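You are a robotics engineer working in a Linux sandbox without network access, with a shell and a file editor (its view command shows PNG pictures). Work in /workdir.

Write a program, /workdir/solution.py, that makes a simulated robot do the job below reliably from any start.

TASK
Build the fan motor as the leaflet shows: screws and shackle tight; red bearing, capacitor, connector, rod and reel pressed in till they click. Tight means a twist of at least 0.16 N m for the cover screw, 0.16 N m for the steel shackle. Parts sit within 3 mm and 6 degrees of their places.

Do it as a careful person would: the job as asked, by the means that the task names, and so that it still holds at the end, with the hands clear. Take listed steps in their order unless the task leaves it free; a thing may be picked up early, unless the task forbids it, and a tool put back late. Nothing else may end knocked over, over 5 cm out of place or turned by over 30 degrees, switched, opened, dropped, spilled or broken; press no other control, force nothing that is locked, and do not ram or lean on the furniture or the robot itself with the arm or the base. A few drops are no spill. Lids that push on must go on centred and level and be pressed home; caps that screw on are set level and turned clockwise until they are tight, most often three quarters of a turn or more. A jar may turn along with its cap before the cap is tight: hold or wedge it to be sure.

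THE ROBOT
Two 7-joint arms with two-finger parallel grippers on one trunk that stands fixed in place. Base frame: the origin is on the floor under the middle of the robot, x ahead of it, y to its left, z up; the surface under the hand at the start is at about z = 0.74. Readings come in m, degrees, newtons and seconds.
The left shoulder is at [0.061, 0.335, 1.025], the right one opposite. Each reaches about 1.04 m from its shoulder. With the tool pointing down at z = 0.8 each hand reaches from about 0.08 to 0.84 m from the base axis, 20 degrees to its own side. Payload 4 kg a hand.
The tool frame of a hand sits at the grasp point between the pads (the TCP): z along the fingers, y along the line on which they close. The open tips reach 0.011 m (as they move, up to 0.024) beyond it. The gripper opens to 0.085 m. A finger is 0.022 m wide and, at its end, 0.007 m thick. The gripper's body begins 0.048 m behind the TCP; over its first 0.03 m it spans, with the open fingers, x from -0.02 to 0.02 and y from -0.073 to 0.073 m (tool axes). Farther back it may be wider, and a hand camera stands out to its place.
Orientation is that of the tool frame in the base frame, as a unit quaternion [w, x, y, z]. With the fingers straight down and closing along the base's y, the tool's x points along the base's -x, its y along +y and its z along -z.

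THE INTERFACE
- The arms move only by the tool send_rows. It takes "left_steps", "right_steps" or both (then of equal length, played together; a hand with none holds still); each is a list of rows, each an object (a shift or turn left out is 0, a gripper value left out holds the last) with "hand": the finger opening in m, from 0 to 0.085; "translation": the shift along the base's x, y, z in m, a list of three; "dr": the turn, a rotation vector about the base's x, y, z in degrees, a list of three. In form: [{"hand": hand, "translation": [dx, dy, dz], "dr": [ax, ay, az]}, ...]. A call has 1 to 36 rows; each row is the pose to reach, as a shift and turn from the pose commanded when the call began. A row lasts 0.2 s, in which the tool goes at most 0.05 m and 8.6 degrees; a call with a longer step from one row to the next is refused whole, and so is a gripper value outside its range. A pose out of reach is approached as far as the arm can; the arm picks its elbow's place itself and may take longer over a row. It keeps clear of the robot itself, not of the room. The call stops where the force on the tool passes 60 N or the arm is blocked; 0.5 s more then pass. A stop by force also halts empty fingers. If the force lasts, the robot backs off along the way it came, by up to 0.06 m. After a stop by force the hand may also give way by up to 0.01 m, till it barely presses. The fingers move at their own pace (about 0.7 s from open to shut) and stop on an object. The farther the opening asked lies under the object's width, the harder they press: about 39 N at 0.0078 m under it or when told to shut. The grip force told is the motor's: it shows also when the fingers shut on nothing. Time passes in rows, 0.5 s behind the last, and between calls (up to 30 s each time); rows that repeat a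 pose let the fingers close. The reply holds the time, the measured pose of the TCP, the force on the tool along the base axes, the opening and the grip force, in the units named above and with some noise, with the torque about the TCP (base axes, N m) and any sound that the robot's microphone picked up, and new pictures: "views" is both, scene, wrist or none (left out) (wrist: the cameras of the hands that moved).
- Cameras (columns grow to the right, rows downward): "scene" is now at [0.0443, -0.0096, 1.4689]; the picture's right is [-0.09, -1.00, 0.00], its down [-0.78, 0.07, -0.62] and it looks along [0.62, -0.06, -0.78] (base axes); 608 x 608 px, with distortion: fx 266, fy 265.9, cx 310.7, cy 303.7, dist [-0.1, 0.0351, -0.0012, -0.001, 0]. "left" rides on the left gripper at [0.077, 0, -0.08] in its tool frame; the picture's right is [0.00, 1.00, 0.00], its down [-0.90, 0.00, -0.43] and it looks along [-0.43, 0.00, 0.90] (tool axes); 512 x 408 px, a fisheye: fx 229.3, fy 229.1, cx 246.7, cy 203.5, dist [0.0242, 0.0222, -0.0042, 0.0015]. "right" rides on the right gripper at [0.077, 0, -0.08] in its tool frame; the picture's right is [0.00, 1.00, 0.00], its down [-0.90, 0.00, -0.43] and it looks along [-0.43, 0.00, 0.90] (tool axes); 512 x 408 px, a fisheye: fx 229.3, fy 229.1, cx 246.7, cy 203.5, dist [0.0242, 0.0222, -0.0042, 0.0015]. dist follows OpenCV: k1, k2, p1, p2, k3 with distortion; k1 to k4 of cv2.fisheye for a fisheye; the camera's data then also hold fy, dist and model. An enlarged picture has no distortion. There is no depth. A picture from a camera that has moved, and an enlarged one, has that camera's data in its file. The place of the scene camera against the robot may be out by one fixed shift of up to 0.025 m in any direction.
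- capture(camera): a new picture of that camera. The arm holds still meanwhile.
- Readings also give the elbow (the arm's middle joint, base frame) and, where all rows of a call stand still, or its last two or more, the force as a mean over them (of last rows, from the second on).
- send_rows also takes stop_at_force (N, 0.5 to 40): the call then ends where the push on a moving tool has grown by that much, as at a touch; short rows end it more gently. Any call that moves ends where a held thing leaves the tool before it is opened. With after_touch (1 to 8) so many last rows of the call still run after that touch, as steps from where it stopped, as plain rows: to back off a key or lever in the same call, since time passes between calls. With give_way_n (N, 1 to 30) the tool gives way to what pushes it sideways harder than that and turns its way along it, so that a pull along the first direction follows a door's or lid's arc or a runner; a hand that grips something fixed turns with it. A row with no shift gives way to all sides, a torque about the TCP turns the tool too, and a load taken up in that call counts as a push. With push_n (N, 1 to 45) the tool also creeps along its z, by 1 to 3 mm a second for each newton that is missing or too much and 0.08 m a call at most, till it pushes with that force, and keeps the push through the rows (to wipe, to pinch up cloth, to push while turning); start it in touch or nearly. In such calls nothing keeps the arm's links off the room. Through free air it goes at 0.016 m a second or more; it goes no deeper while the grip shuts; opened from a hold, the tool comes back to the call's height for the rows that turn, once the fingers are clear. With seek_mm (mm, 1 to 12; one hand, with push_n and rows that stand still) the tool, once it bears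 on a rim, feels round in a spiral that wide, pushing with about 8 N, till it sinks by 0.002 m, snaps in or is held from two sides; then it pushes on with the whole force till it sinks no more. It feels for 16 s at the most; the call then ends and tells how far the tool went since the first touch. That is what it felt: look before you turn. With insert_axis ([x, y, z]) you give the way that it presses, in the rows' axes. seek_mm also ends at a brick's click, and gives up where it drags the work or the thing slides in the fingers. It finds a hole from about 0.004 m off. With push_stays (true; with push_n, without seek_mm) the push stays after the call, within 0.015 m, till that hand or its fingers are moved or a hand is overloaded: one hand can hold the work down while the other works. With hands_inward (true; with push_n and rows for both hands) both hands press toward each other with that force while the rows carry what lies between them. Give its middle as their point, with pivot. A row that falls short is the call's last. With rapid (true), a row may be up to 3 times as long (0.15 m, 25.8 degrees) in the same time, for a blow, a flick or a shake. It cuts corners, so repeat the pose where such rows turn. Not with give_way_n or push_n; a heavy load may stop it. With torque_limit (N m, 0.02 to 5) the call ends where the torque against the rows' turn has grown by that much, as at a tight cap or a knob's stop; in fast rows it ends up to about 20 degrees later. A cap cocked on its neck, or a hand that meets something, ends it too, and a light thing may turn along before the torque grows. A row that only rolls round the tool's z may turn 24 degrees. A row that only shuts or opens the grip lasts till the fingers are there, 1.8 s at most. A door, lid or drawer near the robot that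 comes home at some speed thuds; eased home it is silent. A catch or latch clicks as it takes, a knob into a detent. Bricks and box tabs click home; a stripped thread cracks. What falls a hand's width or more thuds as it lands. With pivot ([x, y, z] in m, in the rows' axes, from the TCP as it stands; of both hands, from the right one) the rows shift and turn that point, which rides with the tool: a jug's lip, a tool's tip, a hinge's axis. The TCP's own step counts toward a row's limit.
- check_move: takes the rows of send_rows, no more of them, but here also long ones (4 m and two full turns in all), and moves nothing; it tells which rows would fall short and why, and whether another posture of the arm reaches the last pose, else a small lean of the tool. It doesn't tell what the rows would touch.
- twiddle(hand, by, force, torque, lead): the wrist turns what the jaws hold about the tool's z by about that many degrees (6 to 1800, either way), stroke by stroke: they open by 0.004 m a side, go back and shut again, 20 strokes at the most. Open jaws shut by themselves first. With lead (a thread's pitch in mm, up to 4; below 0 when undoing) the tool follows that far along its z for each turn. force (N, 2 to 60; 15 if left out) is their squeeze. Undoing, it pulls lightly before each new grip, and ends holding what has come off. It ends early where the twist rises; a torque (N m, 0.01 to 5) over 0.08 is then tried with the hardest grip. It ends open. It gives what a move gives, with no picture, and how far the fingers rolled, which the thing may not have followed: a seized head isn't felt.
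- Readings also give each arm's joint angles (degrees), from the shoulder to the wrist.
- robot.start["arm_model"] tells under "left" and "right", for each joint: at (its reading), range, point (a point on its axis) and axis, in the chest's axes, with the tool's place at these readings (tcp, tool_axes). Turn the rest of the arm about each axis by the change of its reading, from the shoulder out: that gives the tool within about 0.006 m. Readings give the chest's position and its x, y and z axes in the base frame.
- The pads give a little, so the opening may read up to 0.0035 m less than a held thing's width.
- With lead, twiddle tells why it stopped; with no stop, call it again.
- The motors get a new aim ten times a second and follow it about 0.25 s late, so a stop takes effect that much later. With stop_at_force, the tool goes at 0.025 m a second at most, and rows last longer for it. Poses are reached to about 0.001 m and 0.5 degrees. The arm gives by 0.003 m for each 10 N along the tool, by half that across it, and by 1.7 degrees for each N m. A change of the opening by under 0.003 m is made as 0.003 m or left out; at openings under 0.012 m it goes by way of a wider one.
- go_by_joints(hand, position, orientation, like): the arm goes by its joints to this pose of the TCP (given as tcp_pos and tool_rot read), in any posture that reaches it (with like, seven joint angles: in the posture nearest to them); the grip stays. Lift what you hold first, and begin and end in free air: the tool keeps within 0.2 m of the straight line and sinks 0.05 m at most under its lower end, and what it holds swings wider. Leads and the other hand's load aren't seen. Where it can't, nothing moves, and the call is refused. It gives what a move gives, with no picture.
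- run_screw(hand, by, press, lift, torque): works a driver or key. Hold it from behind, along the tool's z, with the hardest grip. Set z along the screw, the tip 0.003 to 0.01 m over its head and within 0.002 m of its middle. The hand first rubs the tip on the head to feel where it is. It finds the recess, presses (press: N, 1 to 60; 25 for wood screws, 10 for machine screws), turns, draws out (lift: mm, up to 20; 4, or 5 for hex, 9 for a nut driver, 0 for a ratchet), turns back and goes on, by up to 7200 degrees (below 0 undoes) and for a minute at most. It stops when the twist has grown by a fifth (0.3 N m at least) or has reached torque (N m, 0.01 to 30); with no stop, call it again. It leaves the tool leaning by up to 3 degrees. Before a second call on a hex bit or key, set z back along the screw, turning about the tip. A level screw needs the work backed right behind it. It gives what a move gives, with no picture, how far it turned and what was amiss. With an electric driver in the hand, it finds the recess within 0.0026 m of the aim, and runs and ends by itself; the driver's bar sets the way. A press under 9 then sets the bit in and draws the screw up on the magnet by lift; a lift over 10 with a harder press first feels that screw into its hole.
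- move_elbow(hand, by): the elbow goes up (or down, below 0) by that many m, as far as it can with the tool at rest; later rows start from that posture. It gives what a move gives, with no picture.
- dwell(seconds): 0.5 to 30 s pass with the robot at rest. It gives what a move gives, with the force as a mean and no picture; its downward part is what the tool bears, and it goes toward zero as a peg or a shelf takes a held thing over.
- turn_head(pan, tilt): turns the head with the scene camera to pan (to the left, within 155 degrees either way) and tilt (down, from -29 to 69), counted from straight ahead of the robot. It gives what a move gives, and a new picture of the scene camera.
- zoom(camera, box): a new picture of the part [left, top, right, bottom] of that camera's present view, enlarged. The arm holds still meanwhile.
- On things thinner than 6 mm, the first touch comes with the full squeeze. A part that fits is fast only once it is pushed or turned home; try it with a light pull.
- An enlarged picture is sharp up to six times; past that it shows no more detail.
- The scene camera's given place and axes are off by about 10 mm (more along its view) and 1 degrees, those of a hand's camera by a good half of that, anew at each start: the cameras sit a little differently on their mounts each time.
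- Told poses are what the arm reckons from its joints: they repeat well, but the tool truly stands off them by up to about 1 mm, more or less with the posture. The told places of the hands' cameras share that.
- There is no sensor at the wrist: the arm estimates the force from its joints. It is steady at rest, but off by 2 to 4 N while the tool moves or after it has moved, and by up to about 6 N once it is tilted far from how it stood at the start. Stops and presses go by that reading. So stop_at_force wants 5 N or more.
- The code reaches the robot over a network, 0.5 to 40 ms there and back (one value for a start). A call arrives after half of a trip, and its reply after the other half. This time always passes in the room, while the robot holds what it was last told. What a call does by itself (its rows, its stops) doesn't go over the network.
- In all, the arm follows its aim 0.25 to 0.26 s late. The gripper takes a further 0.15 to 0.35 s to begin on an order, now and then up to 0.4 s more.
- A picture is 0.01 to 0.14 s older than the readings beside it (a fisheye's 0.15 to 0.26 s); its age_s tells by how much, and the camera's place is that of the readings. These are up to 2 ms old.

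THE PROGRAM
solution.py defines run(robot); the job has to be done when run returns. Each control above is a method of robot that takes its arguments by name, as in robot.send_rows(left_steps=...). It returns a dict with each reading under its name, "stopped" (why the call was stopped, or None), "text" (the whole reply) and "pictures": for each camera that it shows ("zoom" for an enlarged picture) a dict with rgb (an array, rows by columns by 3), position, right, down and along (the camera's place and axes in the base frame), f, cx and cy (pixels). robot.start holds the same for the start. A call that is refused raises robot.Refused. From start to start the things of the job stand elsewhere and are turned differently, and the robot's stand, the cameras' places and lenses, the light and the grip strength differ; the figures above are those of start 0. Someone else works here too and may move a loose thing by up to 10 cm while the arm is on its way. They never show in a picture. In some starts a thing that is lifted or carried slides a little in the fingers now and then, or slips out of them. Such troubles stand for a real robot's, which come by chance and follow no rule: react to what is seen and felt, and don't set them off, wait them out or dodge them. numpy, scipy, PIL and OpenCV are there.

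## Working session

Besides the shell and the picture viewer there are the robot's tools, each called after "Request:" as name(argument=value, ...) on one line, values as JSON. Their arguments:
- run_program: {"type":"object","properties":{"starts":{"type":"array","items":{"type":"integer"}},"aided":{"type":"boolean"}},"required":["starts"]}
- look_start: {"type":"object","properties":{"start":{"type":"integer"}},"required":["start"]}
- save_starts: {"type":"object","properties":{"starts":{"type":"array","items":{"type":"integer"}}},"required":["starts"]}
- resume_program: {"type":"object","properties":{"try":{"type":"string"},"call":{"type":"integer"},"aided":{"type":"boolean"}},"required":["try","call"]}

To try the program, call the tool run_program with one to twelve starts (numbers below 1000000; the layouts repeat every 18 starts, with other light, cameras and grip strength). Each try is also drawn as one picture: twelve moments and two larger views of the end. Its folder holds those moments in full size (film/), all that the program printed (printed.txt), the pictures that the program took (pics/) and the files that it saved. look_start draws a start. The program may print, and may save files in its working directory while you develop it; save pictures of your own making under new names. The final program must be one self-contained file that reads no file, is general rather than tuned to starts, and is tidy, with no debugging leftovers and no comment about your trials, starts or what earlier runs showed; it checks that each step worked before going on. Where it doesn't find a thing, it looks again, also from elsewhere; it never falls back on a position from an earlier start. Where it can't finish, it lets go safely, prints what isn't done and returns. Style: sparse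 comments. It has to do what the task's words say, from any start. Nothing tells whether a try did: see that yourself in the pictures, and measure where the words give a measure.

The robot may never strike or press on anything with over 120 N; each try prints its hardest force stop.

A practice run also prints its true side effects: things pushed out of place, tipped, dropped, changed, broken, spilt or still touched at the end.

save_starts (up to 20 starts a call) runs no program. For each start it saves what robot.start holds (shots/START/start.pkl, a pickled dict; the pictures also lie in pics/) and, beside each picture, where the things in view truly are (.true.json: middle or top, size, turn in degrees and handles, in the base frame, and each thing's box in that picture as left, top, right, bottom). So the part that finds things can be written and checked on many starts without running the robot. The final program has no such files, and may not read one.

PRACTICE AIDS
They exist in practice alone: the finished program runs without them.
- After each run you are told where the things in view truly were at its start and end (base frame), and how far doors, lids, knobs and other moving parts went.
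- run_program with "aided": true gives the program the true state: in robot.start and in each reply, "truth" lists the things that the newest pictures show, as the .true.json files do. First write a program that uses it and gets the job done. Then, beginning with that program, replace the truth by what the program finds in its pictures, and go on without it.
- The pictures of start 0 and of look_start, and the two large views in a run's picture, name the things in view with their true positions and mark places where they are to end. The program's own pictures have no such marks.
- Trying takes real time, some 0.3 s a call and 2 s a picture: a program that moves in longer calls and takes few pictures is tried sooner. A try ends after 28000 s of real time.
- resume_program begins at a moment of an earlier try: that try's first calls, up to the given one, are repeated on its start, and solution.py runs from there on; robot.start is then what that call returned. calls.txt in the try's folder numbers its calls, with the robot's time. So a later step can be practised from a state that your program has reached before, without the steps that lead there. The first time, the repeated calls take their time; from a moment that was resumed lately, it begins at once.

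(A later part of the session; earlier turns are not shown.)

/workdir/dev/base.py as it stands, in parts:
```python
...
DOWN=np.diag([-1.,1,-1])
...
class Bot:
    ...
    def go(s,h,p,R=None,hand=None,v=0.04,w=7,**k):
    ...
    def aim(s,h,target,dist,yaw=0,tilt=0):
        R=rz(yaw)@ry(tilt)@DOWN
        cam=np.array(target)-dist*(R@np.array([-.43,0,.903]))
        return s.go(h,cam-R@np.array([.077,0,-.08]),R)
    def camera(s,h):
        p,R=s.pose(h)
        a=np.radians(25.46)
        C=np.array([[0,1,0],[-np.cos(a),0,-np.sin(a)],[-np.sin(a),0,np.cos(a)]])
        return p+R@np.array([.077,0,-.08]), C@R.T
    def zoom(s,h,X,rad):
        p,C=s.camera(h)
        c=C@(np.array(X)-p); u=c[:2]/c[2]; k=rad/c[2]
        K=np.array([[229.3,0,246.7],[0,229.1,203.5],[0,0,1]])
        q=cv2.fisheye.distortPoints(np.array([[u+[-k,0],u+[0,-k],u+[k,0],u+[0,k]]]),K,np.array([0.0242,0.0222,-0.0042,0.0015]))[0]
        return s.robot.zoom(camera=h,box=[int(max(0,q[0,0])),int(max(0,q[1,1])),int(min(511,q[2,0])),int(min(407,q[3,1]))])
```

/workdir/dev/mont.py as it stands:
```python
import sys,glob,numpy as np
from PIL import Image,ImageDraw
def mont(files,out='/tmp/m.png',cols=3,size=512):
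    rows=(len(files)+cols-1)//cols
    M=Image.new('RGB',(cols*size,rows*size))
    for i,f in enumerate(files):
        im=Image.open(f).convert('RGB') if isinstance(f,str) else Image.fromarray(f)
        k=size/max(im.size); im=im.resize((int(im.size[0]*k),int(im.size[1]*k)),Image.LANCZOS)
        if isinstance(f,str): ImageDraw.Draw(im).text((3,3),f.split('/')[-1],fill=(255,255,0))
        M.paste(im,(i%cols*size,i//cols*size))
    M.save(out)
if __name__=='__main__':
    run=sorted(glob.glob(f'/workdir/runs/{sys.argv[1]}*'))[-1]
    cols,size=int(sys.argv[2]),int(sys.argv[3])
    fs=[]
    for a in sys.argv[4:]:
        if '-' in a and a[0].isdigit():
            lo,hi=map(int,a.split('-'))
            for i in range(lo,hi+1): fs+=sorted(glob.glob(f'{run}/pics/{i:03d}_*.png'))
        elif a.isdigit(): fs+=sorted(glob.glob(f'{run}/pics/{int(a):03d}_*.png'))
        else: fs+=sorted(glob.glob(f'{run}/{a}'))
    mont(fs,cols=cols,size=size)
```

View /tmp/m1.png

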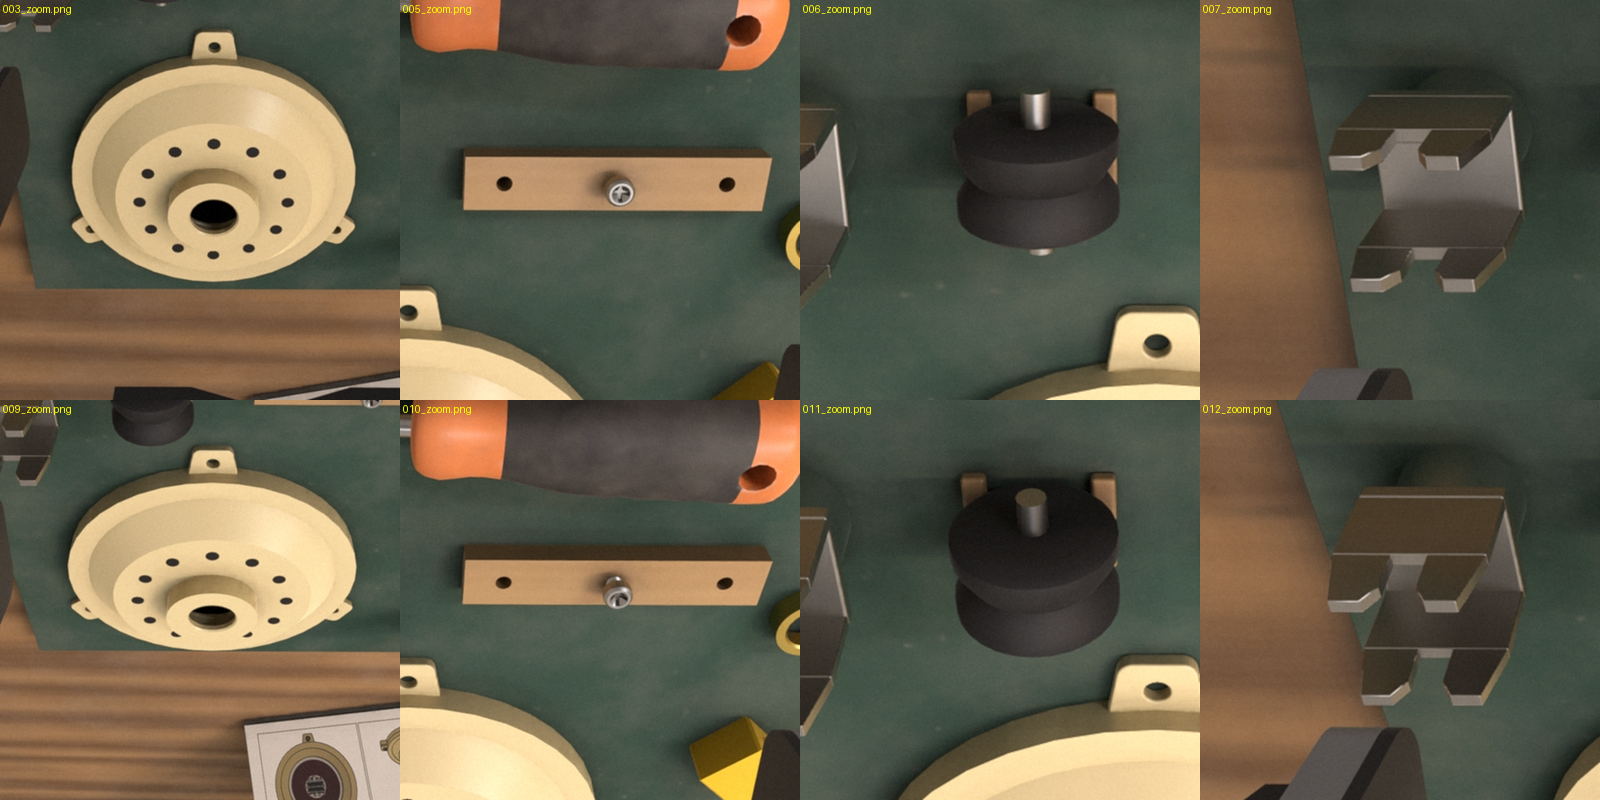

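View /tmp/m2.png

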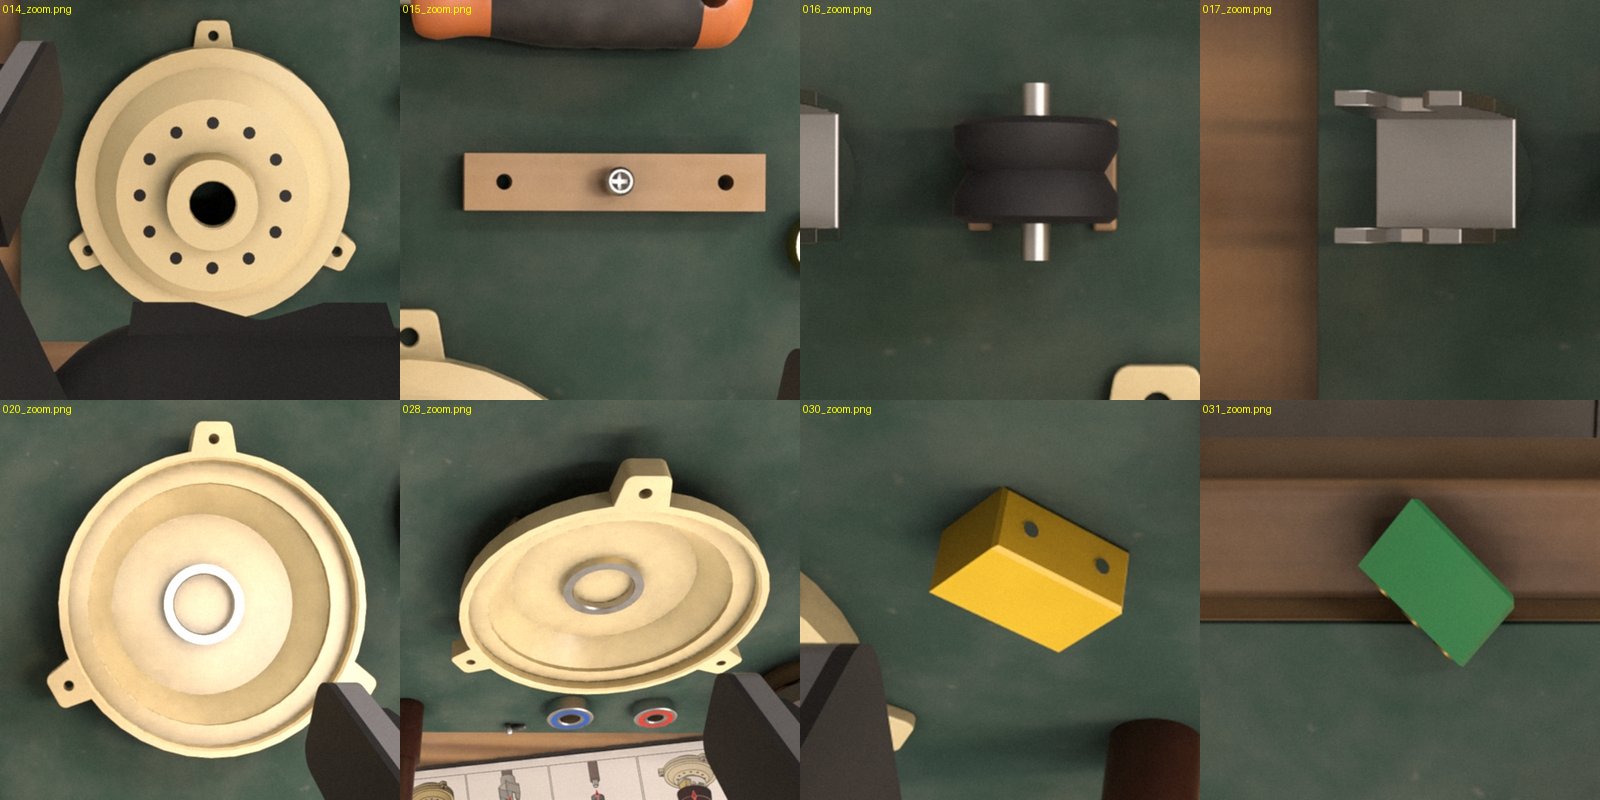

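View /tmp/m.png

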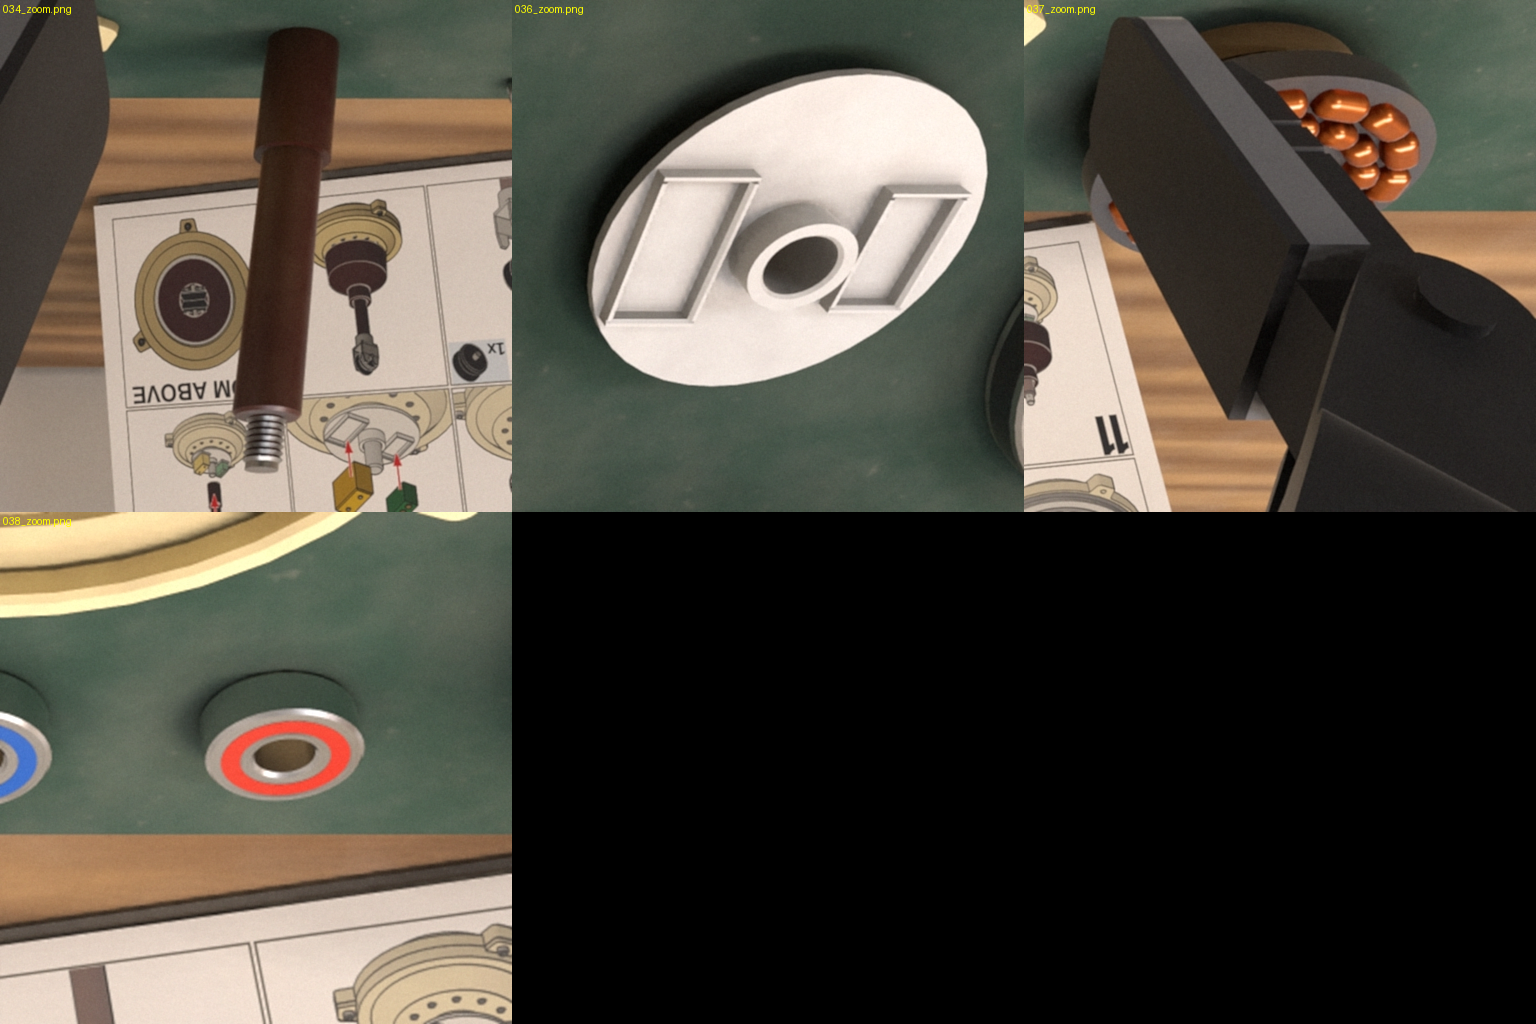

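```bash
cd /workdir; ls runs/004_start3/pics | tail -16 | tr '\n' ' '; python3 - <<'E'
import sys; sys.path.insert(0,'dev')
from mont import *
fs=sorted(glob.glob('runs/004_start3/pics/*zoom.png'))[-6:]
ims=[np.array(Image.open(f).convert('RGB'))[::-1,::-1].copy() for f in fs]
mont([ims[i] for i in (1,3,5,0,2,4)],cols=3,size=512)
E
```

```text
043_zoom.json 043_zoom.png 045_right.json 045_right.png 046_zoom.json 046_zoom.png 047_zoom.json 047_zoom.png 048_zoom.json 048_zoom.png 049_zoom.json 049_zoom.png 050_zoom.json 050_zoom.png 051_zoom.json 051_zoom.png 
```

View /tmp/m.png

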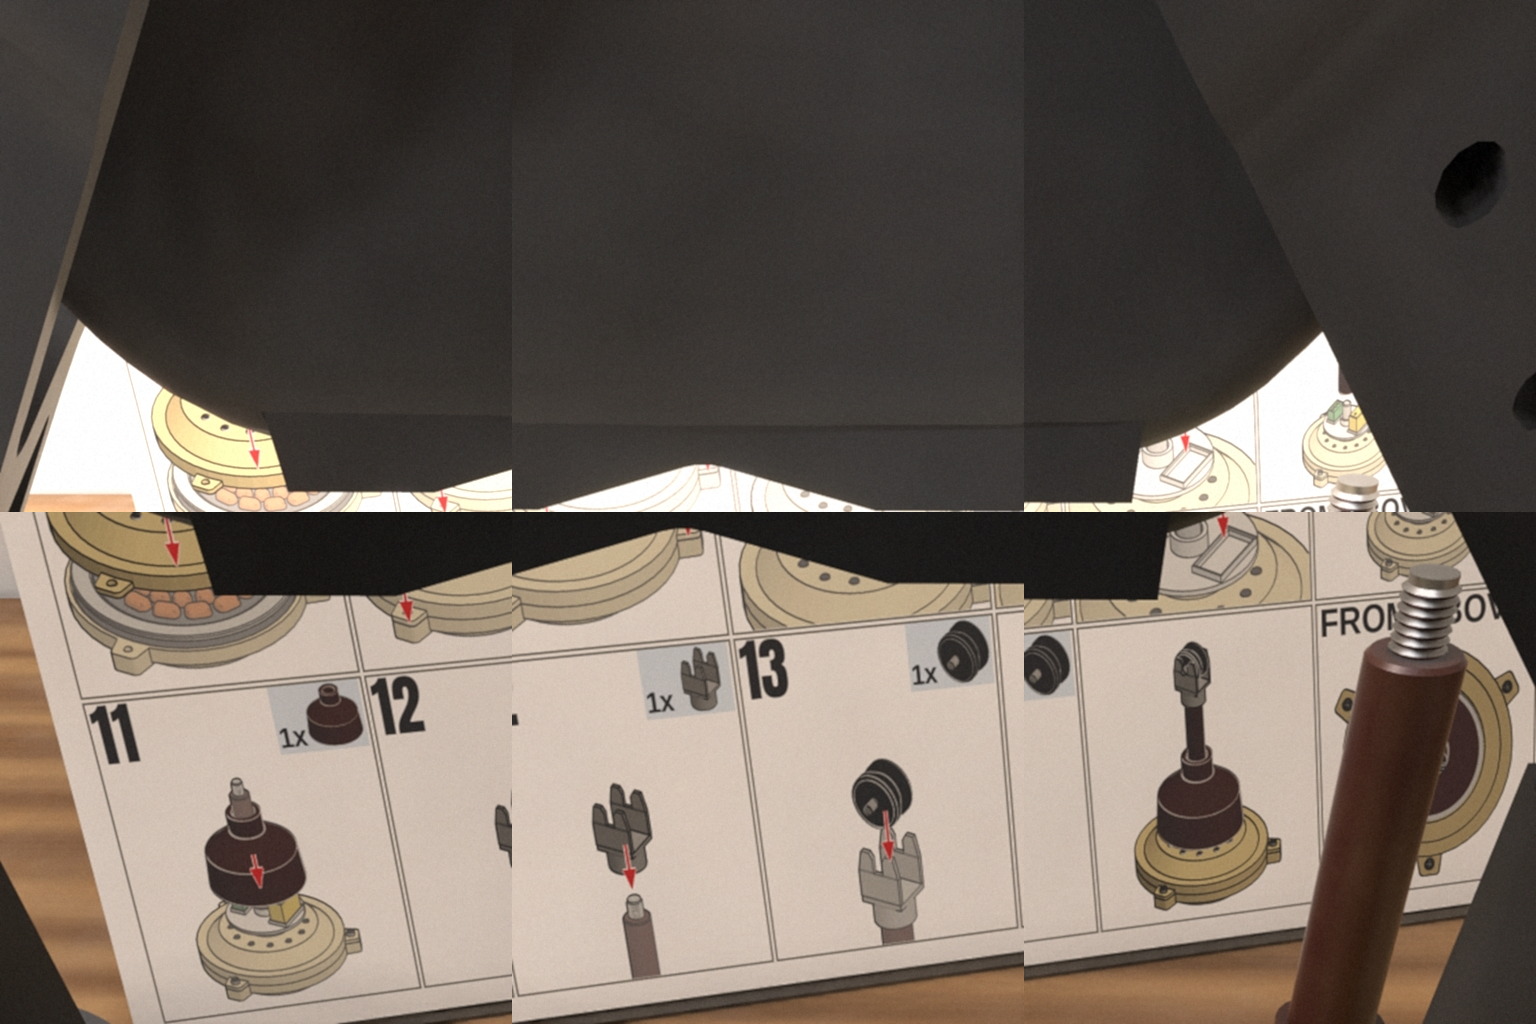

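```bash
cd /workdir; cat > solution.py <<'E'
import sys,time,json; sys.path.insert(0,'/workdir/dev')
from base import *
def run(robot):
    b=Bot(robot); t0=time.time()
    b.go('left',[.4,.5,1.1],DOWN)
    P=dict(lower=([.427,-.09,.766],.1),top=([.522,-.365,.77],.1),strip=([.394,-.3,.76],.06),screw=([.394,-.3,.765],.025),reel=([.394,-.39,.77],.035),shackle=([.394,-.445,.777],.04),
       cap=([.487,-.233,.76],.035),con=([.299,-.178,.754],.035),spacer=([.414,-.231,.756],.03),blue=([.584,-.09,.757],.03),red=([.584,-.025,.757],.03),rod=([.584,-.215,.82],.085),
       bracket=([.384,.06,.763],.055),stator=([.554,.09,.8],.08),ring=([.404,.21,.759],.09),canopy=([.567,.315,.789],.07),driver=([.337,-.365,.767],.115))
    idx=[]; n=[1]
    def view(h,X,d,yaw,tilt,names):
        r=b.aim(h,X,d,yaw,tilt); n[0]+=1
        for k in names:
            b.zoom(h,*P[k]); n[0]+=1; idx.append((n[0],h,k,yaw,tilt,r[h+'_joint angles']))
    for yaw,tilt,d in ((0,0,.28),(0,0,.4),(0,25,.28),(0,-30,.3),(60,0,.28),(120,0,.28),(120,20,.28),(180,0,.28),(120,-20,.3),(60,-25,.3)):
        view('right',[.427,-.09,.766],d,yaw,tilt,['lower','spacer','cap','blue','red','con','rod'] if tilt or yaw==0 else ['lower'])
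    for yaw,tilt,d in ((90,-35,.3),(90,20,.25),(0,20,.25),(0,-45,.27),(-40,-20,.3)):
        view('right',[.42,-.37,.766],d,yaw,tilt,['top','screw','reel','shackle','driver','strip'])
    b.go('right',[.4,-.5,1.1],DOWN); n[0]+=1
    for yaw,tilt,d in ((0,0,.28),(0,25,.3),(-60,0,.28),(-120,10,.28),(-180,0,.28),(-90,-25,.3)):
        view('left',[.427,-.09,.766],d,yaw,tilt,['lower'])
    for yaw,tilt,d in ((-90,-35,.36),(-90,20,.32),(0,20,.32),(0,-45,.33)):
        view('left',[.52,.17,.766],d,yaw,tilt,['bracket','stator','ring','canopy'])
    json.dump(idx,open('idx.json','w')); print(time.time()-t0)
E
```

```text
(no output)
```

Request:
run_program(starts=[3], aided=true)

```text
start 3: the program crashed; ended at 58 s after 116 calls; force stops 0; side effects: none; picture: runs/005_start3/film.png
truly, at the start (base frame, m): rotor ring middle [0.404, 0.21, 0.759], turned -90.0 degrees; copper stator middle [0.554, 0.09, 0.802], turned -90.0 degrees; brass spacer middle [0.414, -0.231, 0.756], turned -7.0 degrees; blue bearing middle [0.584, -0.09, 0.757], turned -90.0 degrees; top motor cover middle [0.522, -0.365, 0.769], turned -90.0 degrees; white bracket middle [0.384, 0.06, 0.763], turned -90.0 degrees; brown canopy middle [0.567, 0.315, 0.789], turned 169.0 degrees; red bearing middle [0.584, -0.025, 0.757], turned -90.0 degrees; yellow capacitor middle [0.487, -0.233, 0.76], turned 24.0 degrees; green connector middle [0.299, -0.178, 0.754], turned -180.0 degrees; short down rod middle [0.584, -0.215, 0.821], turned -90.0 degrees; steel shackle middle [0.394, -0.445, 0.777], turned -90.0 degrees; rubber reel middle [0.394, -0.39, 0.769], turned -90.0 degrees; cross screwdriver middle [0.337, -0.365, 0.767], turned -90.0 degrees; lower motor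 cover middle [0.427, -0.09, 0.766], turned -90.0 degrees; fan job board middle [0.469, -0.09, 0.754], turned -90.0 degrees
truly, at the end (base frame, m): rotor ring middle [0.404, 0.21, 0.759], turned -90.0 degrees; copper stator middle [0.554, 0.09, 0.802], turned -90.0 degrees; brass spacer middle [0.414, -0.231, 0.756], turned -7.0 degrees; blue bearing middle [0.584, -0.09, 0.757], turned -90.0 degrees; top motor cover middle [0.522, -0.365, 0.769], turned -90.0 degrees; white bracket middle [0.384, 0.06, 0.763], turned -90.0 degrees; brown canopy middle [0.567, 0.315, 0.789], turned 169.0 degrees; red bearing middle [0.584, -0.025, 0.757], turned -90.0 degrees; yellow capacitor middle [0.487, -0.233, 0.76], turned 24.0 degrees; green connector middle [0.299, -0.178, 0.754], turned -180.0 degrees; short down rod middle [0.584, -0.215, 0.821], turned -90.0 degrees; steel shackle middle [0.394, -0.445, 0.777], turned -90.0 degrees; rubber reel middle [0.394, -0.39, 0.769], turned -90.0 degrees; lower motor cover middle [0.427, -0.09, 0.766], turned -90.0 degrees; fan job board middle [0.469, -0.09, 0.754], turned -90.0 degrees; cross screwdriver middle [0.337, -0.365, 0.767], turned -90.0 degrees
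Traceback (most recent call last):
  File "solution.py", line 22, in run
    view('left',[.52,.17,.766],d,yaw,tilt,['bracket','stator','ring','canopy'])
    ~~~~^^^^^^^^^^^^^^^^^^^^^^^^^^^^^^^^^^^^^^^^^^^^^^^^^^^^^^^^^^^^^^^^^^^^^^^
  File "solution.py", line 13, in view
    b.zoom(h,*P[k]); n[0]+=1; idx.append((n[0],h,k,yaw,tilt,r[h+'_joint angles']))
    ~~~~~~^^^^^^^^^
  File "/workdir/dev/base.py", line 42, in zoom
    return s.robot.zoom(camera=h,box=[int(max(0,q[0,0])),int(max(0,q[1,1])),int(min(511,q[2,0])),int(min(407,q[3,1]))])
           ~~~~~~~~~~~~^^^^^^^^^^^^^^^^^^^^^^^^^^^^^^^^^^^^^^^^^^^^^^^^^^^^^^^^^^^^^^^^^^^^^^^^^^^^^^^^^^^^^^^^^^^^^^^^
Refused: -80 is not a number from 0 to 408
```

```bash
cd /workdir; ls runs/005_start3; head -5 runs/005_start3/calls.txt | cut -c1-200; head -c 300 runs/005_start3/idx.json; ls runs/005_start3/pics | head -12
```

```text
calls.txt
film
film.png
pics
printed.txt
solution.py
1 3.4 s send_rows
2 6.0 s send_rows
3 6.0 s zoom
4 6.1 s zoom
5 6.1 s zoom
000_left.json
000_left.png
000_right.json
000_right.png
000_scene.json
000_scene.png
004_zoom.json
004_zoom.png
005_zoom.json
005_zoom.png
006_zoom.json
006_zoom.pnghead: cannot open 'runs/005_start3/idx.json' for reading: No such file or directory
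```

```bash
mkdir -p /workdir/src; cd /workdir; cat > src/a_geom.py <<'E'
"""Builds the fan motor. Lengths are in millimetres and angles in degrees, except in calls to the robot."""
import itertools
from collections import namedtuple

import cv2
import numpy as np
from scipy.spatial import Delaunay
from scipy.spatial.transform import Rotation

X, Y, Z = np.eye(3)


def unit(v):
    v = np.asarray(v, float)
    return v / np.maximum(np.linalg.norm(v, axis=-1, keepdims=True), 1e-9)


def norm(v):
    return float(np.linalg.norm(v))


def turn(axis, degrees):
    return Rotation.from_rotvec(unit(axis) * degrees, degrees=True).as_matrix()


def rotvec(matrix):
    return Rotation.from_matrix(matrix).as_rotvec(degrees=True)


def angle(a, b):
    return float(np.degrees(np.arccos(np.clip(unit(a) @ unit(b), -1, 1))))


def swing(a, b):
    """The shortest turn that takes direction a to direction b."""
    axis = np.cross(a, b)
    return turn(axis if norm(axis) > 1e-9 else np.cross(a, [0.6, 0.8, 0.1]), angle(a, b))


def flat(v):
    return np.array([v[0], v[1], 0.0])


def bearing_of(v):
    return float(np.degrees(np.arctan2(v[1], v[0])))


def wrap(degrees, period=360):
    return (degrees + period / 2) % period - period / 2


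class Pose:
    def __init__(self, p=(0, 0, 0), R=np.eye(3)):
        self.p, self.R = np.array(p, float), np.array(R, float)

    def __matmul__(self, other):
        return Pose(self.R @ other.p + self.p, self.R @ other.R)

    def __call__(self, points):
        return np.asarray(points, float) @ self.R.T + self.p

    def __add__(self, shift):
        return Pose(self.p + shift, self.R)

    def inv(self):
        return Pose(-self.R.T @ self.p, self.R.T)

    def turned(self, R, about):
        return Pose(about + R @ (self.p - about), R @ self.R)

    @property
    def tilt(self):
        return angle(self.R[:, 2], Z)

    @property
    def yaw(self):
        return bearing_of((swing(self.R[:, 2], Z) @ self.R)[:, 0])


# ---------------------------------------------------------------- solids

# Edges are rows of start, end and the normals of both faces; smooth edges show only as outlines.
Solid = namedtuple("Solid", "triangles edges sharp")


def lathe(profile, sides=24, smooth=()):
    """A solid of revolution about z; the (radius, z) profile runs from below round the outside to the top."""
    profile = np.array(profile, float)
    closed = profile[0, 0] > 0 and profile[-1, 0] > 0 and len(profile) > 2
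    a = np.arange(sides + 1) * 2 * np.pi / sides
    spokes = np.c_[np.cos(a), np.sin(a), 0 * a]
    between = unit(spokes[1:] + spokes[:-1])
    rings = [r * spokes / np.cos(np.pi / sides) ** (2 / 3) + z * Z for r, z in profile]
    count = len(profile)
    triangles, edges, sharp, normals = [], [], [], {}
    for i in range(count if closed else count - 1):
        j = (i + 1) % count
        dr, dz = unit(profile[j] - profile[i])
        normals[i] = n = dz * between - dr * Z
        low, high = rings[i], rings[j]
        if profile[i, 0] > 0:
            triangles.append(np.stack([low[:-1], low[1:], high[1:]], 1))
        if profile[j, 0] > 0:
            triangles.append(np.stack([low[:-1], high[1:], high[:-1]], 1))
        if dz:
            edges.append(np.stack([low[:-1], high[:-1], n, np.roll(n, 1, 0)], 1))
            sharp += [False] * sides
    for i in range(count):
        if profile[i, 0] > 0:
            after, before = normals.get(i), normals.get((i - 1) % count)
            after, before = (before if after is None else after), (after if before is None else before)
            edges.append(np.stack([rings[i][:-1], rings[i][1:], after, before], 1))
            sharp += [i not in smooth] * sides
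    return Solid(np.concatenate(triangles), np.concatenate(edges), np.array(sharp))


def prism(polygon, z0, z1):
    """A counter-clockwise polygon drawn out along z."""
    polygon = np.array(polygon, float)
    low, high = (np.c_[polygon, np.full(len(polygon), z)] for z in (z0, z1))
    low2, high2 = np.roll(low, -1, 0), np.roll(high, -1, 0)
    n = unit(np.cross(low2 - low, Z))
    up = np.tile(Z, (len(n), 1))
    cap = [t for t in Delaunay(polygon).simplices
           if cv2.pointPolygonTest(polygon.astype(np.float32), tuple(polygon[t].mean(0)), False) > 0]
    cap = np.array(cap)
    triangles = np.concatenate([np.stack([low, low2, high2], 1), np.stack([low, high2, high], 1),
                                high[cap], low[cap[:, ::-1]]])
    edges = np.concatenate([np.stack([low, low2, n, -up], 1), np.stack([high, high2, n, up], 1),
                            np.stack([low, high, n, np.roll(n, 1, 0)], 1)])
    return Solid(triangles, edges, np.einsum("ij,ij->i", edges[:, 2], edges[:, 3]) < 0.8)


def box(x0, x1, y0, y1, z0, z1):
    return prism([(x0, y0), (x1, y0), (x1, y1), (x0, y1)], z0, z1)


def spot(x, y, z, radius):
    return moved(lathe([(radius, 0.05), (0, 0.05)], 12), Pose((x, y, z)))


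def moved(solid, pose):
    edges = np.concatenate([pose(solid.edges[:, :2]), solid.edges[:, 2:] @ pose.R.T], 1)
    return Solid(pose(solid.triangles), edges, solid.sharp)


def hidden(points, eye, triangles):
    """Which points lie behind one of the triangles, seen from the eye."""
    t = (triangles - eye).astype(np.float32)
    n = np.cross(t[:, 1] - t[:, 0], t[:, 2] - t[:, 0])
    facing = np.einsum("ij,ij->i", n, t[:, 0]) < -1e-6
    t, n = t[facing], unit(n[facing]).astype(np.float32)
    rays = (points - eye).astype(np.float32)
    behind = rays @ n.T < np.einsum("ij,ij->i", n, t[:, 0]) - 0.12
    for k in range(3):
        behind &= rays @ np.cross(t[:, k], t[:, k - 1]).T >= 0
    return behind.any(1)


class Shape:
    def __init__(self, spacing, *solids):
        self.solids = solids
        self.triangles = np.concatenate([s.triangles for s in solids])
        edges, sharp = np.concatenate([s.edges for s in solids]), np.concatenate([s.sharp for s in solids])
        along = edges[:, 1] - edges[:, 0]
        length = np.linalg.norm(along, axis=1)
        count = np.maximum(1, np.round(length / spacing)).astype(int)
        self.source = which = np.repeat(np.arange(len(edges)), count)
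        share = np.concatenate([(np.arange(c) + 0.5) / c for c in count])
        self.points = edges[which, 0] + share[:, None] * along[which]
        self.tangents, self.normals, self.sharp = unit(along)[which], edges[which, 2:], sharp[which]
        self.lengths = (length / count)[which]
        self.corners = np.unique(self.triangles.reshape(-1, 3).round(2), axis=0)
        self.low, self.high = self.corners.min(0), self.corners.max(0)
        self.middle = np.array([0, 0, (self.low[2] + self.high[2]) / 2])
        self.radius = np.linalg.norm(self.corners - self.middle, axis=1).max()

    def outline(self, eye):
        """The indices of the edge points that show from the eye, given in the shape's frame."""
        front = np.einsum("ikj,ij->ik", self.normals, eye - self.points) > 0
        shown = np.flatnonzero(np.where(self.sharp, front.any(1), front[:, 0] != front[:, 1]))
        return shown[~hidden(self.points[shown], eye, self.triangles)]
E
cat > src/c_vision.py <<'E'
# ---------------------------------------------------------------- pictures and model fitting

class View:
    """An enlarged picture. Its camera is the told pose followed by the mount's correction."""

    def __init__(self, picture, mount=Pose(), blockers=None):
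        axes = np.array([picture[k] for k in ("right", "down", "along")], float).T
        self.told = Pose(np.array(picture["position"]) * 1000, Rotation.from_matrix(axes).as_matrix())
        self.camera = self.told @ mount
        self.f, self.centre = picture["f"], np.array([picture["cx"], picture["cy"]])
        self.rgb = np.asarray(picture["rgb"])
        self.blockers = blockers
        self.size = np.array(self.rgb.shape[1::-1])
        self.slopes = {}

    def project(self, points):
        local = (points - self.camera.p) @ self.camera.R
        return local[..., :2] / np.maximum(local[..., 2:], 1) * self.f + self.centre

    def ray(self, pixels):
        pixels = (np.asarray(pixels, float) - self.centre) / self.f
        return np.concatenate([pixels, np.ones_like(pixels[..., :1])], -1) @ self.camera.R.T

    def on_plane(self, pixels, z):
        ray = self.ray(pixels)
        return self.camera.p + ray * (z - self.camera.p[2]) / ray[..., 2:]

    def scale(self, point):
        """Pixels per millimetre at a point."""
        return self.f / ((point - self.camera.p) @ self.camera.R[:, 2])

    def sees(self, points, margin=3):
        pixels = self.project(points)
        seen = ((pixels > margin) & (pixels < self.size - 1 - margin)).all(1)
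        if self.blockers is not None and len(points):
            seen &= ~hidden(points, self.camera.p, self.blockers)
        return seen

    def slope(self, blur):
        """Colour gradients along columns and rows, in units of the picture's grain."""
        if blur not in self.slopes:
            tone = cv2.GaussianBlur(np.log(self.rgb.astype(np.float32) + 25), (0, 0), blur)
            both = [cv2.Sobel(tone, cv2.CV_32F, k, 1 - k) for k in (1, 0)]
            grain = np.median(np.sqrt((both[0][::3, ::3] ** 2 + both[1][::3, ::3] ** 2).sum(2)))
            self.slopes[blur] = [g / max(grain, 0.04 / blur) for g in both]
        return self.slopes[blur]

    def edges(self, shape, pose):
        """The visible edge points of a shape: their indices, places, pixels and normals in the picture."""
        shown = shape.outline(pose.inv()(self.camera.p))
        shown = shown[self.sees(pose(shape.points[shown]))]
        points = pose(shape.points[shown])
        pixels = self.project(points)
        along = self.project(points + shape.tangents[shown] @ pose.R.T) - pixels
        weights = np.linalg.norm(along, axis=1) * shape.lengths[shown] / self.scale(pose.p)
        return shown, points, pixels, unit(along)[:, ::-1] * [1, -1], weights

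    def contrast(self, pixels, normals, offsets, blur):
        """The gradient across each edge, less that along it, at offsets along its normal."""
        at = (pixels[:, None] + offsets[:, None] * normals[:, None]).astype(np.float32)
        gx, gy = (cv2.remap(g, at, None, cv2.INTER_CUBIC) for g in self.slope(blur))
        nx, ny = normals[:, 0, None, None], normals[:, 1, None, None]
        across, along = (np.linalg.norm(g, axis=2) for g in (gx * nx + gy * ny, gy * nx - gx * ny))
        return np.maximum(across - 1.5 * along, 0), across


def match_edges(view, shape, pose, reach):
    """For each visible edge point: the offset (mm) of the likeliest picture edge, its weight and its Jacobian."""
    shown, points, pixels, normals, weights = view.edges(shape, pose)
    if len(shown) < 3:
        return shown[:0], np.zeros(0), np.zeros(0), np.zeros((0, 3)), np.zeros((0, 3))
    scale = view.scale(pose(shape.middle))
    span = max(reach * scale, 2.0)
    step = max(0.5, span / 16)
    offsets = np.arange(-np.ceil(span / step) - 1, np.ceil(span / step) + 2) * step
    clean, across = view.contrast(pixels, normals, offsets, 1.0 if step < 1 else 2.0)
    middle = across[:, 1:-1]
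    peaks = (middle >= across[:, :-2]) & (middle > across[:, 2:])
    strength = peaks * clean[:, 1:-1] ** 2 / (clean[:, 1:-1] ** 2 + 25)
    k = np.argmax(strength * np.exp(-(offsets[1:-1] / span) ** 2), axis=1)
    rows = np.arange(len(k))
    a, b, c = (across[rows, k + j] for j in range(3))
    found = offsets[k + 1] + step * np.clip((a - c) / (2 * np.minimum(a - 2 * b + c, -1e-6)), -1, 1)
    local = (points - view.camera.p) @ view.camera.R
    pull = np.c_[normals, -np.einsum("ij,ij->i", normals, local[:, :2] / local[:, 2:])] * view.f / local[:, 2:]
    return shown, found / scale, weights * strength[rows, k], pull @ view.camera.R.T / scale, points


def support(views, shape, pose, slack=0.3):
    """The share of a shape's visible edges that the pictures show."""
    got = total = 0.0
    for view in views:
        _, offsets, weights, _, _ = match_edges(view, shape, pose, slack)
        limit = max(slack, 1.2 / view.scale(pose.p))
        got += weights @ np.exp(-(offsets / limit) ** 2)
        total += view.edges(shape, pose)[4].sum()
    return got / max(total, 1e-6)


def refine(views, shape, pose, reach=2.0, firm=(0, 0, 0, 0, 0, 0), rounds=7):
    """Fits a pose to the edges. firm holds the start's weight for turns about and shifts along the base axes."""
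    start = pose
    firm = np.array(firm, float) * np.repeat([shape.radius ** 2, 1], 3)
    damping = 0.05 * np.repeat([shape.radius ** 2, 1], 3)
    for window in np.geomspace(reach, min(reach, 0.4), rounds):
        middle = pose(shape.middle)
        found = [match_edges(view, shape, pose, window) for view in views]
        offsets, weights, pulls, points = (np.concatenate([f[k] for f in found]) for k in range(1, 5))
        jacobian = np.c_[np.cross(points - middle, pulls), pulls]
        drift = np.r_[np.radians(rotvec(pose.R @ start.R.T)), middle - start(shape.middle)]
        step = np.zeros(6)
        for width in (0.7, 0.45, 0.3):
            w = weights / (1 + ((offsets - jacobian @ step) / (width * window)) ** 2) ** 2
            step = np.linalg.solve(jacobian.T * w @ jacobian + np.diag(firm + damping),
                                   jacobian.T * w @ offsets - firm * drift)
        pose = pose.turned(Rotation.from_rotvec(step[:3]).as_matrix(), middle) + step[3:]
    return pose


def calibrate(views, shape, pose, mount, reach):
    """Fits the mount of a hand's camera along with the pose of a level thing that all views show."""
    for window in np.geomspace(reach, 0.4, 8):
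        rows, offsets, weights = [], [], []
        for view in views:
            view.camera = camera = view.told @ mount
            _, found, weight, pulls, points = match_edges(view, shape, pose, window)
            rows.append(np.c_[np.cross(points - pose.p, pulls)[:, 2], pulls,
                              -np.cross(points - camera.p, pulls) @ camera.R, -pulls @ camera.R])
            offsets.append(found)
            weights.append(weight)
        jacobian, offsets, weights = map(np.concatenate, (rows, offsets, weights))
        step = np.zeros(10)
        for width in (1, 0.6, 0.4):
            w = weights / (1 + ((offsets - jacobian @ step) / (width * window)) ** 2) ** 2
            step = np.linalg.solve(jacobian.T * w @ jacobian + 0.01 * np.eye(10), jacobian.T * w @ offsets)
        pose = pose.turned(turn(Z, np.degrees(step[0])), pose.p) + step[1:4]
        mount = mount @ Pose(step[7:], Rotation.from_rotvec(step[4:7]).as_matrix())
    for view in views:
        view.camera = view.told @ mount
    return pose, mount
E
cat > dev/tools.py <<'E'
import glob,json,sys,os,pickle,time
from PIL import Image,ImageDraw
for _f in sorted(glob.glob('/workdir/src/*.py')): exec(compile(open(_f).read(),_f,'exec'))
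sys.path.insert(0,'/workdir/dev')
from mont import mont
np.set_printoptions(precision=2,suppress=True,linewidth=200)
def load(run,pat='*zoom'):
    run=sorted(glob.glob(f'/workdir/runs/{run}*'))[-1]; out={}
    for f in sorted(glob.glob(f'{run}/pics/{pat}.png')):
        d=json.load(open(f[:-4]+'.json')); d['rgb']=np.array(Image.open(f).convert('RGB')); out[int(os.path.basename(f).split('_')[0])]=d
    return out
def overlay(view,items,k=1,label=''):
    im=cv2.resize(view.rgb,None,fx=k,fy=k,interpolation=cv2.INTER_CUBIC)
    for shape,pose in items:
        _,_,px,n,_=view.edges(shape,pose)
        for p in (px+.5)*k-.5: cv2.circle(im,tuple(int(v) for v in p*16),10,(255,0,255),-1,cv2.LINE_AA,4)
    cv2.putText(im,label,(4,18),0,.6,(255,255,0),1,cv2.LINE_AA)
    return im
def plane_img(view,o,u,v,half,size=600,grid=10):
    g=(np.arange(size)-size/2)*2*half/size
    P=np.array(o)+g[None,:,None]*u-g[:,None,None]*v
    im=cv2.remap(view.rgb,view.project(P).astype(np.float32),None,cv2.INTER_CUBIC)
    ov=im.copy()
    for t in np.arange(-(half//grid)*grid,half+.01,grid):
        q=int(round(size/2+t*size/2/half))
        cv2.line(ov,(q,0),(q,size),(0,255,255)); cv2.line(ov,(0,q),(size,q),(0,255,255))
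    im=cv2.addWeighted(im,.7,ov,.3,0)
    for t in np.arange(-(half//grid)*grid,half+.01,grid):
        q=int(round(size/2+t*size/2/half))
        cv2.putText(im,f'{t:g}',(q-8,12),0,.35,(255,255,0)); cv2.putText(im,f'{-t:g}',(0,q+3),0,.35,(255,255,0))
    return im
PL=dict(lower=[427,-90,766],top=[522,-365,770],strip=[394,-300,760],reel=[394,-390,770],shackle=[394,-445,777],cap=[487,-233,760],con=[299,-178,754],spacer=[414,-231,756],blue=[584,-90,757],red=[584,-25,757],rod=[584,-215,820],bracket=[384,60,763],stator=[554,90,800],ring=[404,210,759],canopy=[567,315,789],driver=[337,-365,767])
E
python3 - <<'E'
exec(open('/workdir/dev/tools.py').read())
D=load('005'); out=[]
for k,d in D.items():
    v=View(d); n=min(PL,key=lambda n:norm(v.project(np.array(PL[n],float))-256)+1e3*((np.array(PL[n])-v.camera.p)@v.camera.R[:,2]<0))
    r=np.array(PL[n])-v.camera.p
    out.append(f'{k}:{n}/{angle(r,-Z):.0f}/{v.scale(np.array(PL[n])):.1f}')
print(' '.join(out))
v=View(D[20])
mont([plane_img(v,[427,-90,781],X,Y,100,760),plane_img(View(D[28]),[427,-90,766],-Y,Z,100,760)],cols=2,size=760)
E
```

```text
4:lower/26/2.5 5:spacer/35/6.7 6:cap/42/6.1 7:blue/47/5.4 8:red/48/5.4 9:con/19/6.5 10:rod/57/2.6 12:lower/26/2.5 13:spacer/30/4.7 14:cap/37/4.4 15:blue/42/4.0 16:red/43/4.0 17:con/15/5.4 18:rod/49/2.8 20:lower/1/2.4 21:spacer/26/6.6 22:cap/29/6.7 23:blue/29/6.6 24:red/31/6.6 25:con/27/6.5 26:rod/42/2.4 29:lower/36/2.4 30:spacer/41/7.0 31:cap/49/6.1 32:blue/54/5.2 33:red/54/5.2 34:con/22/6.5 35:rod/64/2.6 37:lower/26/2.5 40:lower/26/2.5 42:lower/6/2.5 43:spacer/22/6.8 44:cap/24/7.0 45:blue/27/6.8 46:red/31/6.6 47:con/28/6.6 48:rod/38/2.6 50:lower/26/2.5 53:lower/46/2.5 54:spacer/30/7.9 55:cap/17/6.8 56:blue/42/7.6 57:red/50/6.6 58:con/49/6.4 59:rod/27/1.8 61:lower/51/2.5 62:spacer/31/7.8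 63:cap/44/6.8 64:blue/60/5.2 65:red/63/4.7 66:con/30/6.6 67:rod/65/2.6 70:top/64/2.4 71:strip/66/5.2 72:reel/60/6.8 73:shackle/55/6.2 74:driver/63/2.0 75:strip/66/4.2 77:top/23/2.3 78:strip/21/7.2 79:reel/6/7.2 80:shackle/13/6.2 81:driver/20/1.9 82:strip/21/4.1 85:top/28/2.3 86:strip/15/7.5 87:reel/5/7.2 88:shackle/17/6.2 89:driver/13/1.9 90:strip/15/4.0 92:top/59/2.4 93:strip/43/8.5 94:reel/42/7.1 95:shackle/47/6.1 96:driver/28/1.8 97:strip/43/4.0 99:top/56/2.4 100:strip/36/7.4 101:reel/46/6.5 102:shackle/52/6.1 103:driver/37/2.0 104:strip/36/4.1 108:lower/26/2.5 111:lower/0/2.5 113:lower/26/2.5 115:lower/20/2.4 118:lower/20/2.4 120:lower/51/2.5 122:bracket/39/4.4 123:stator/46/2.7 124:ring/11/2.9Traceback (most recent call last):
  File "<stdin>", line 9, in <module>
KeyError: 28
```

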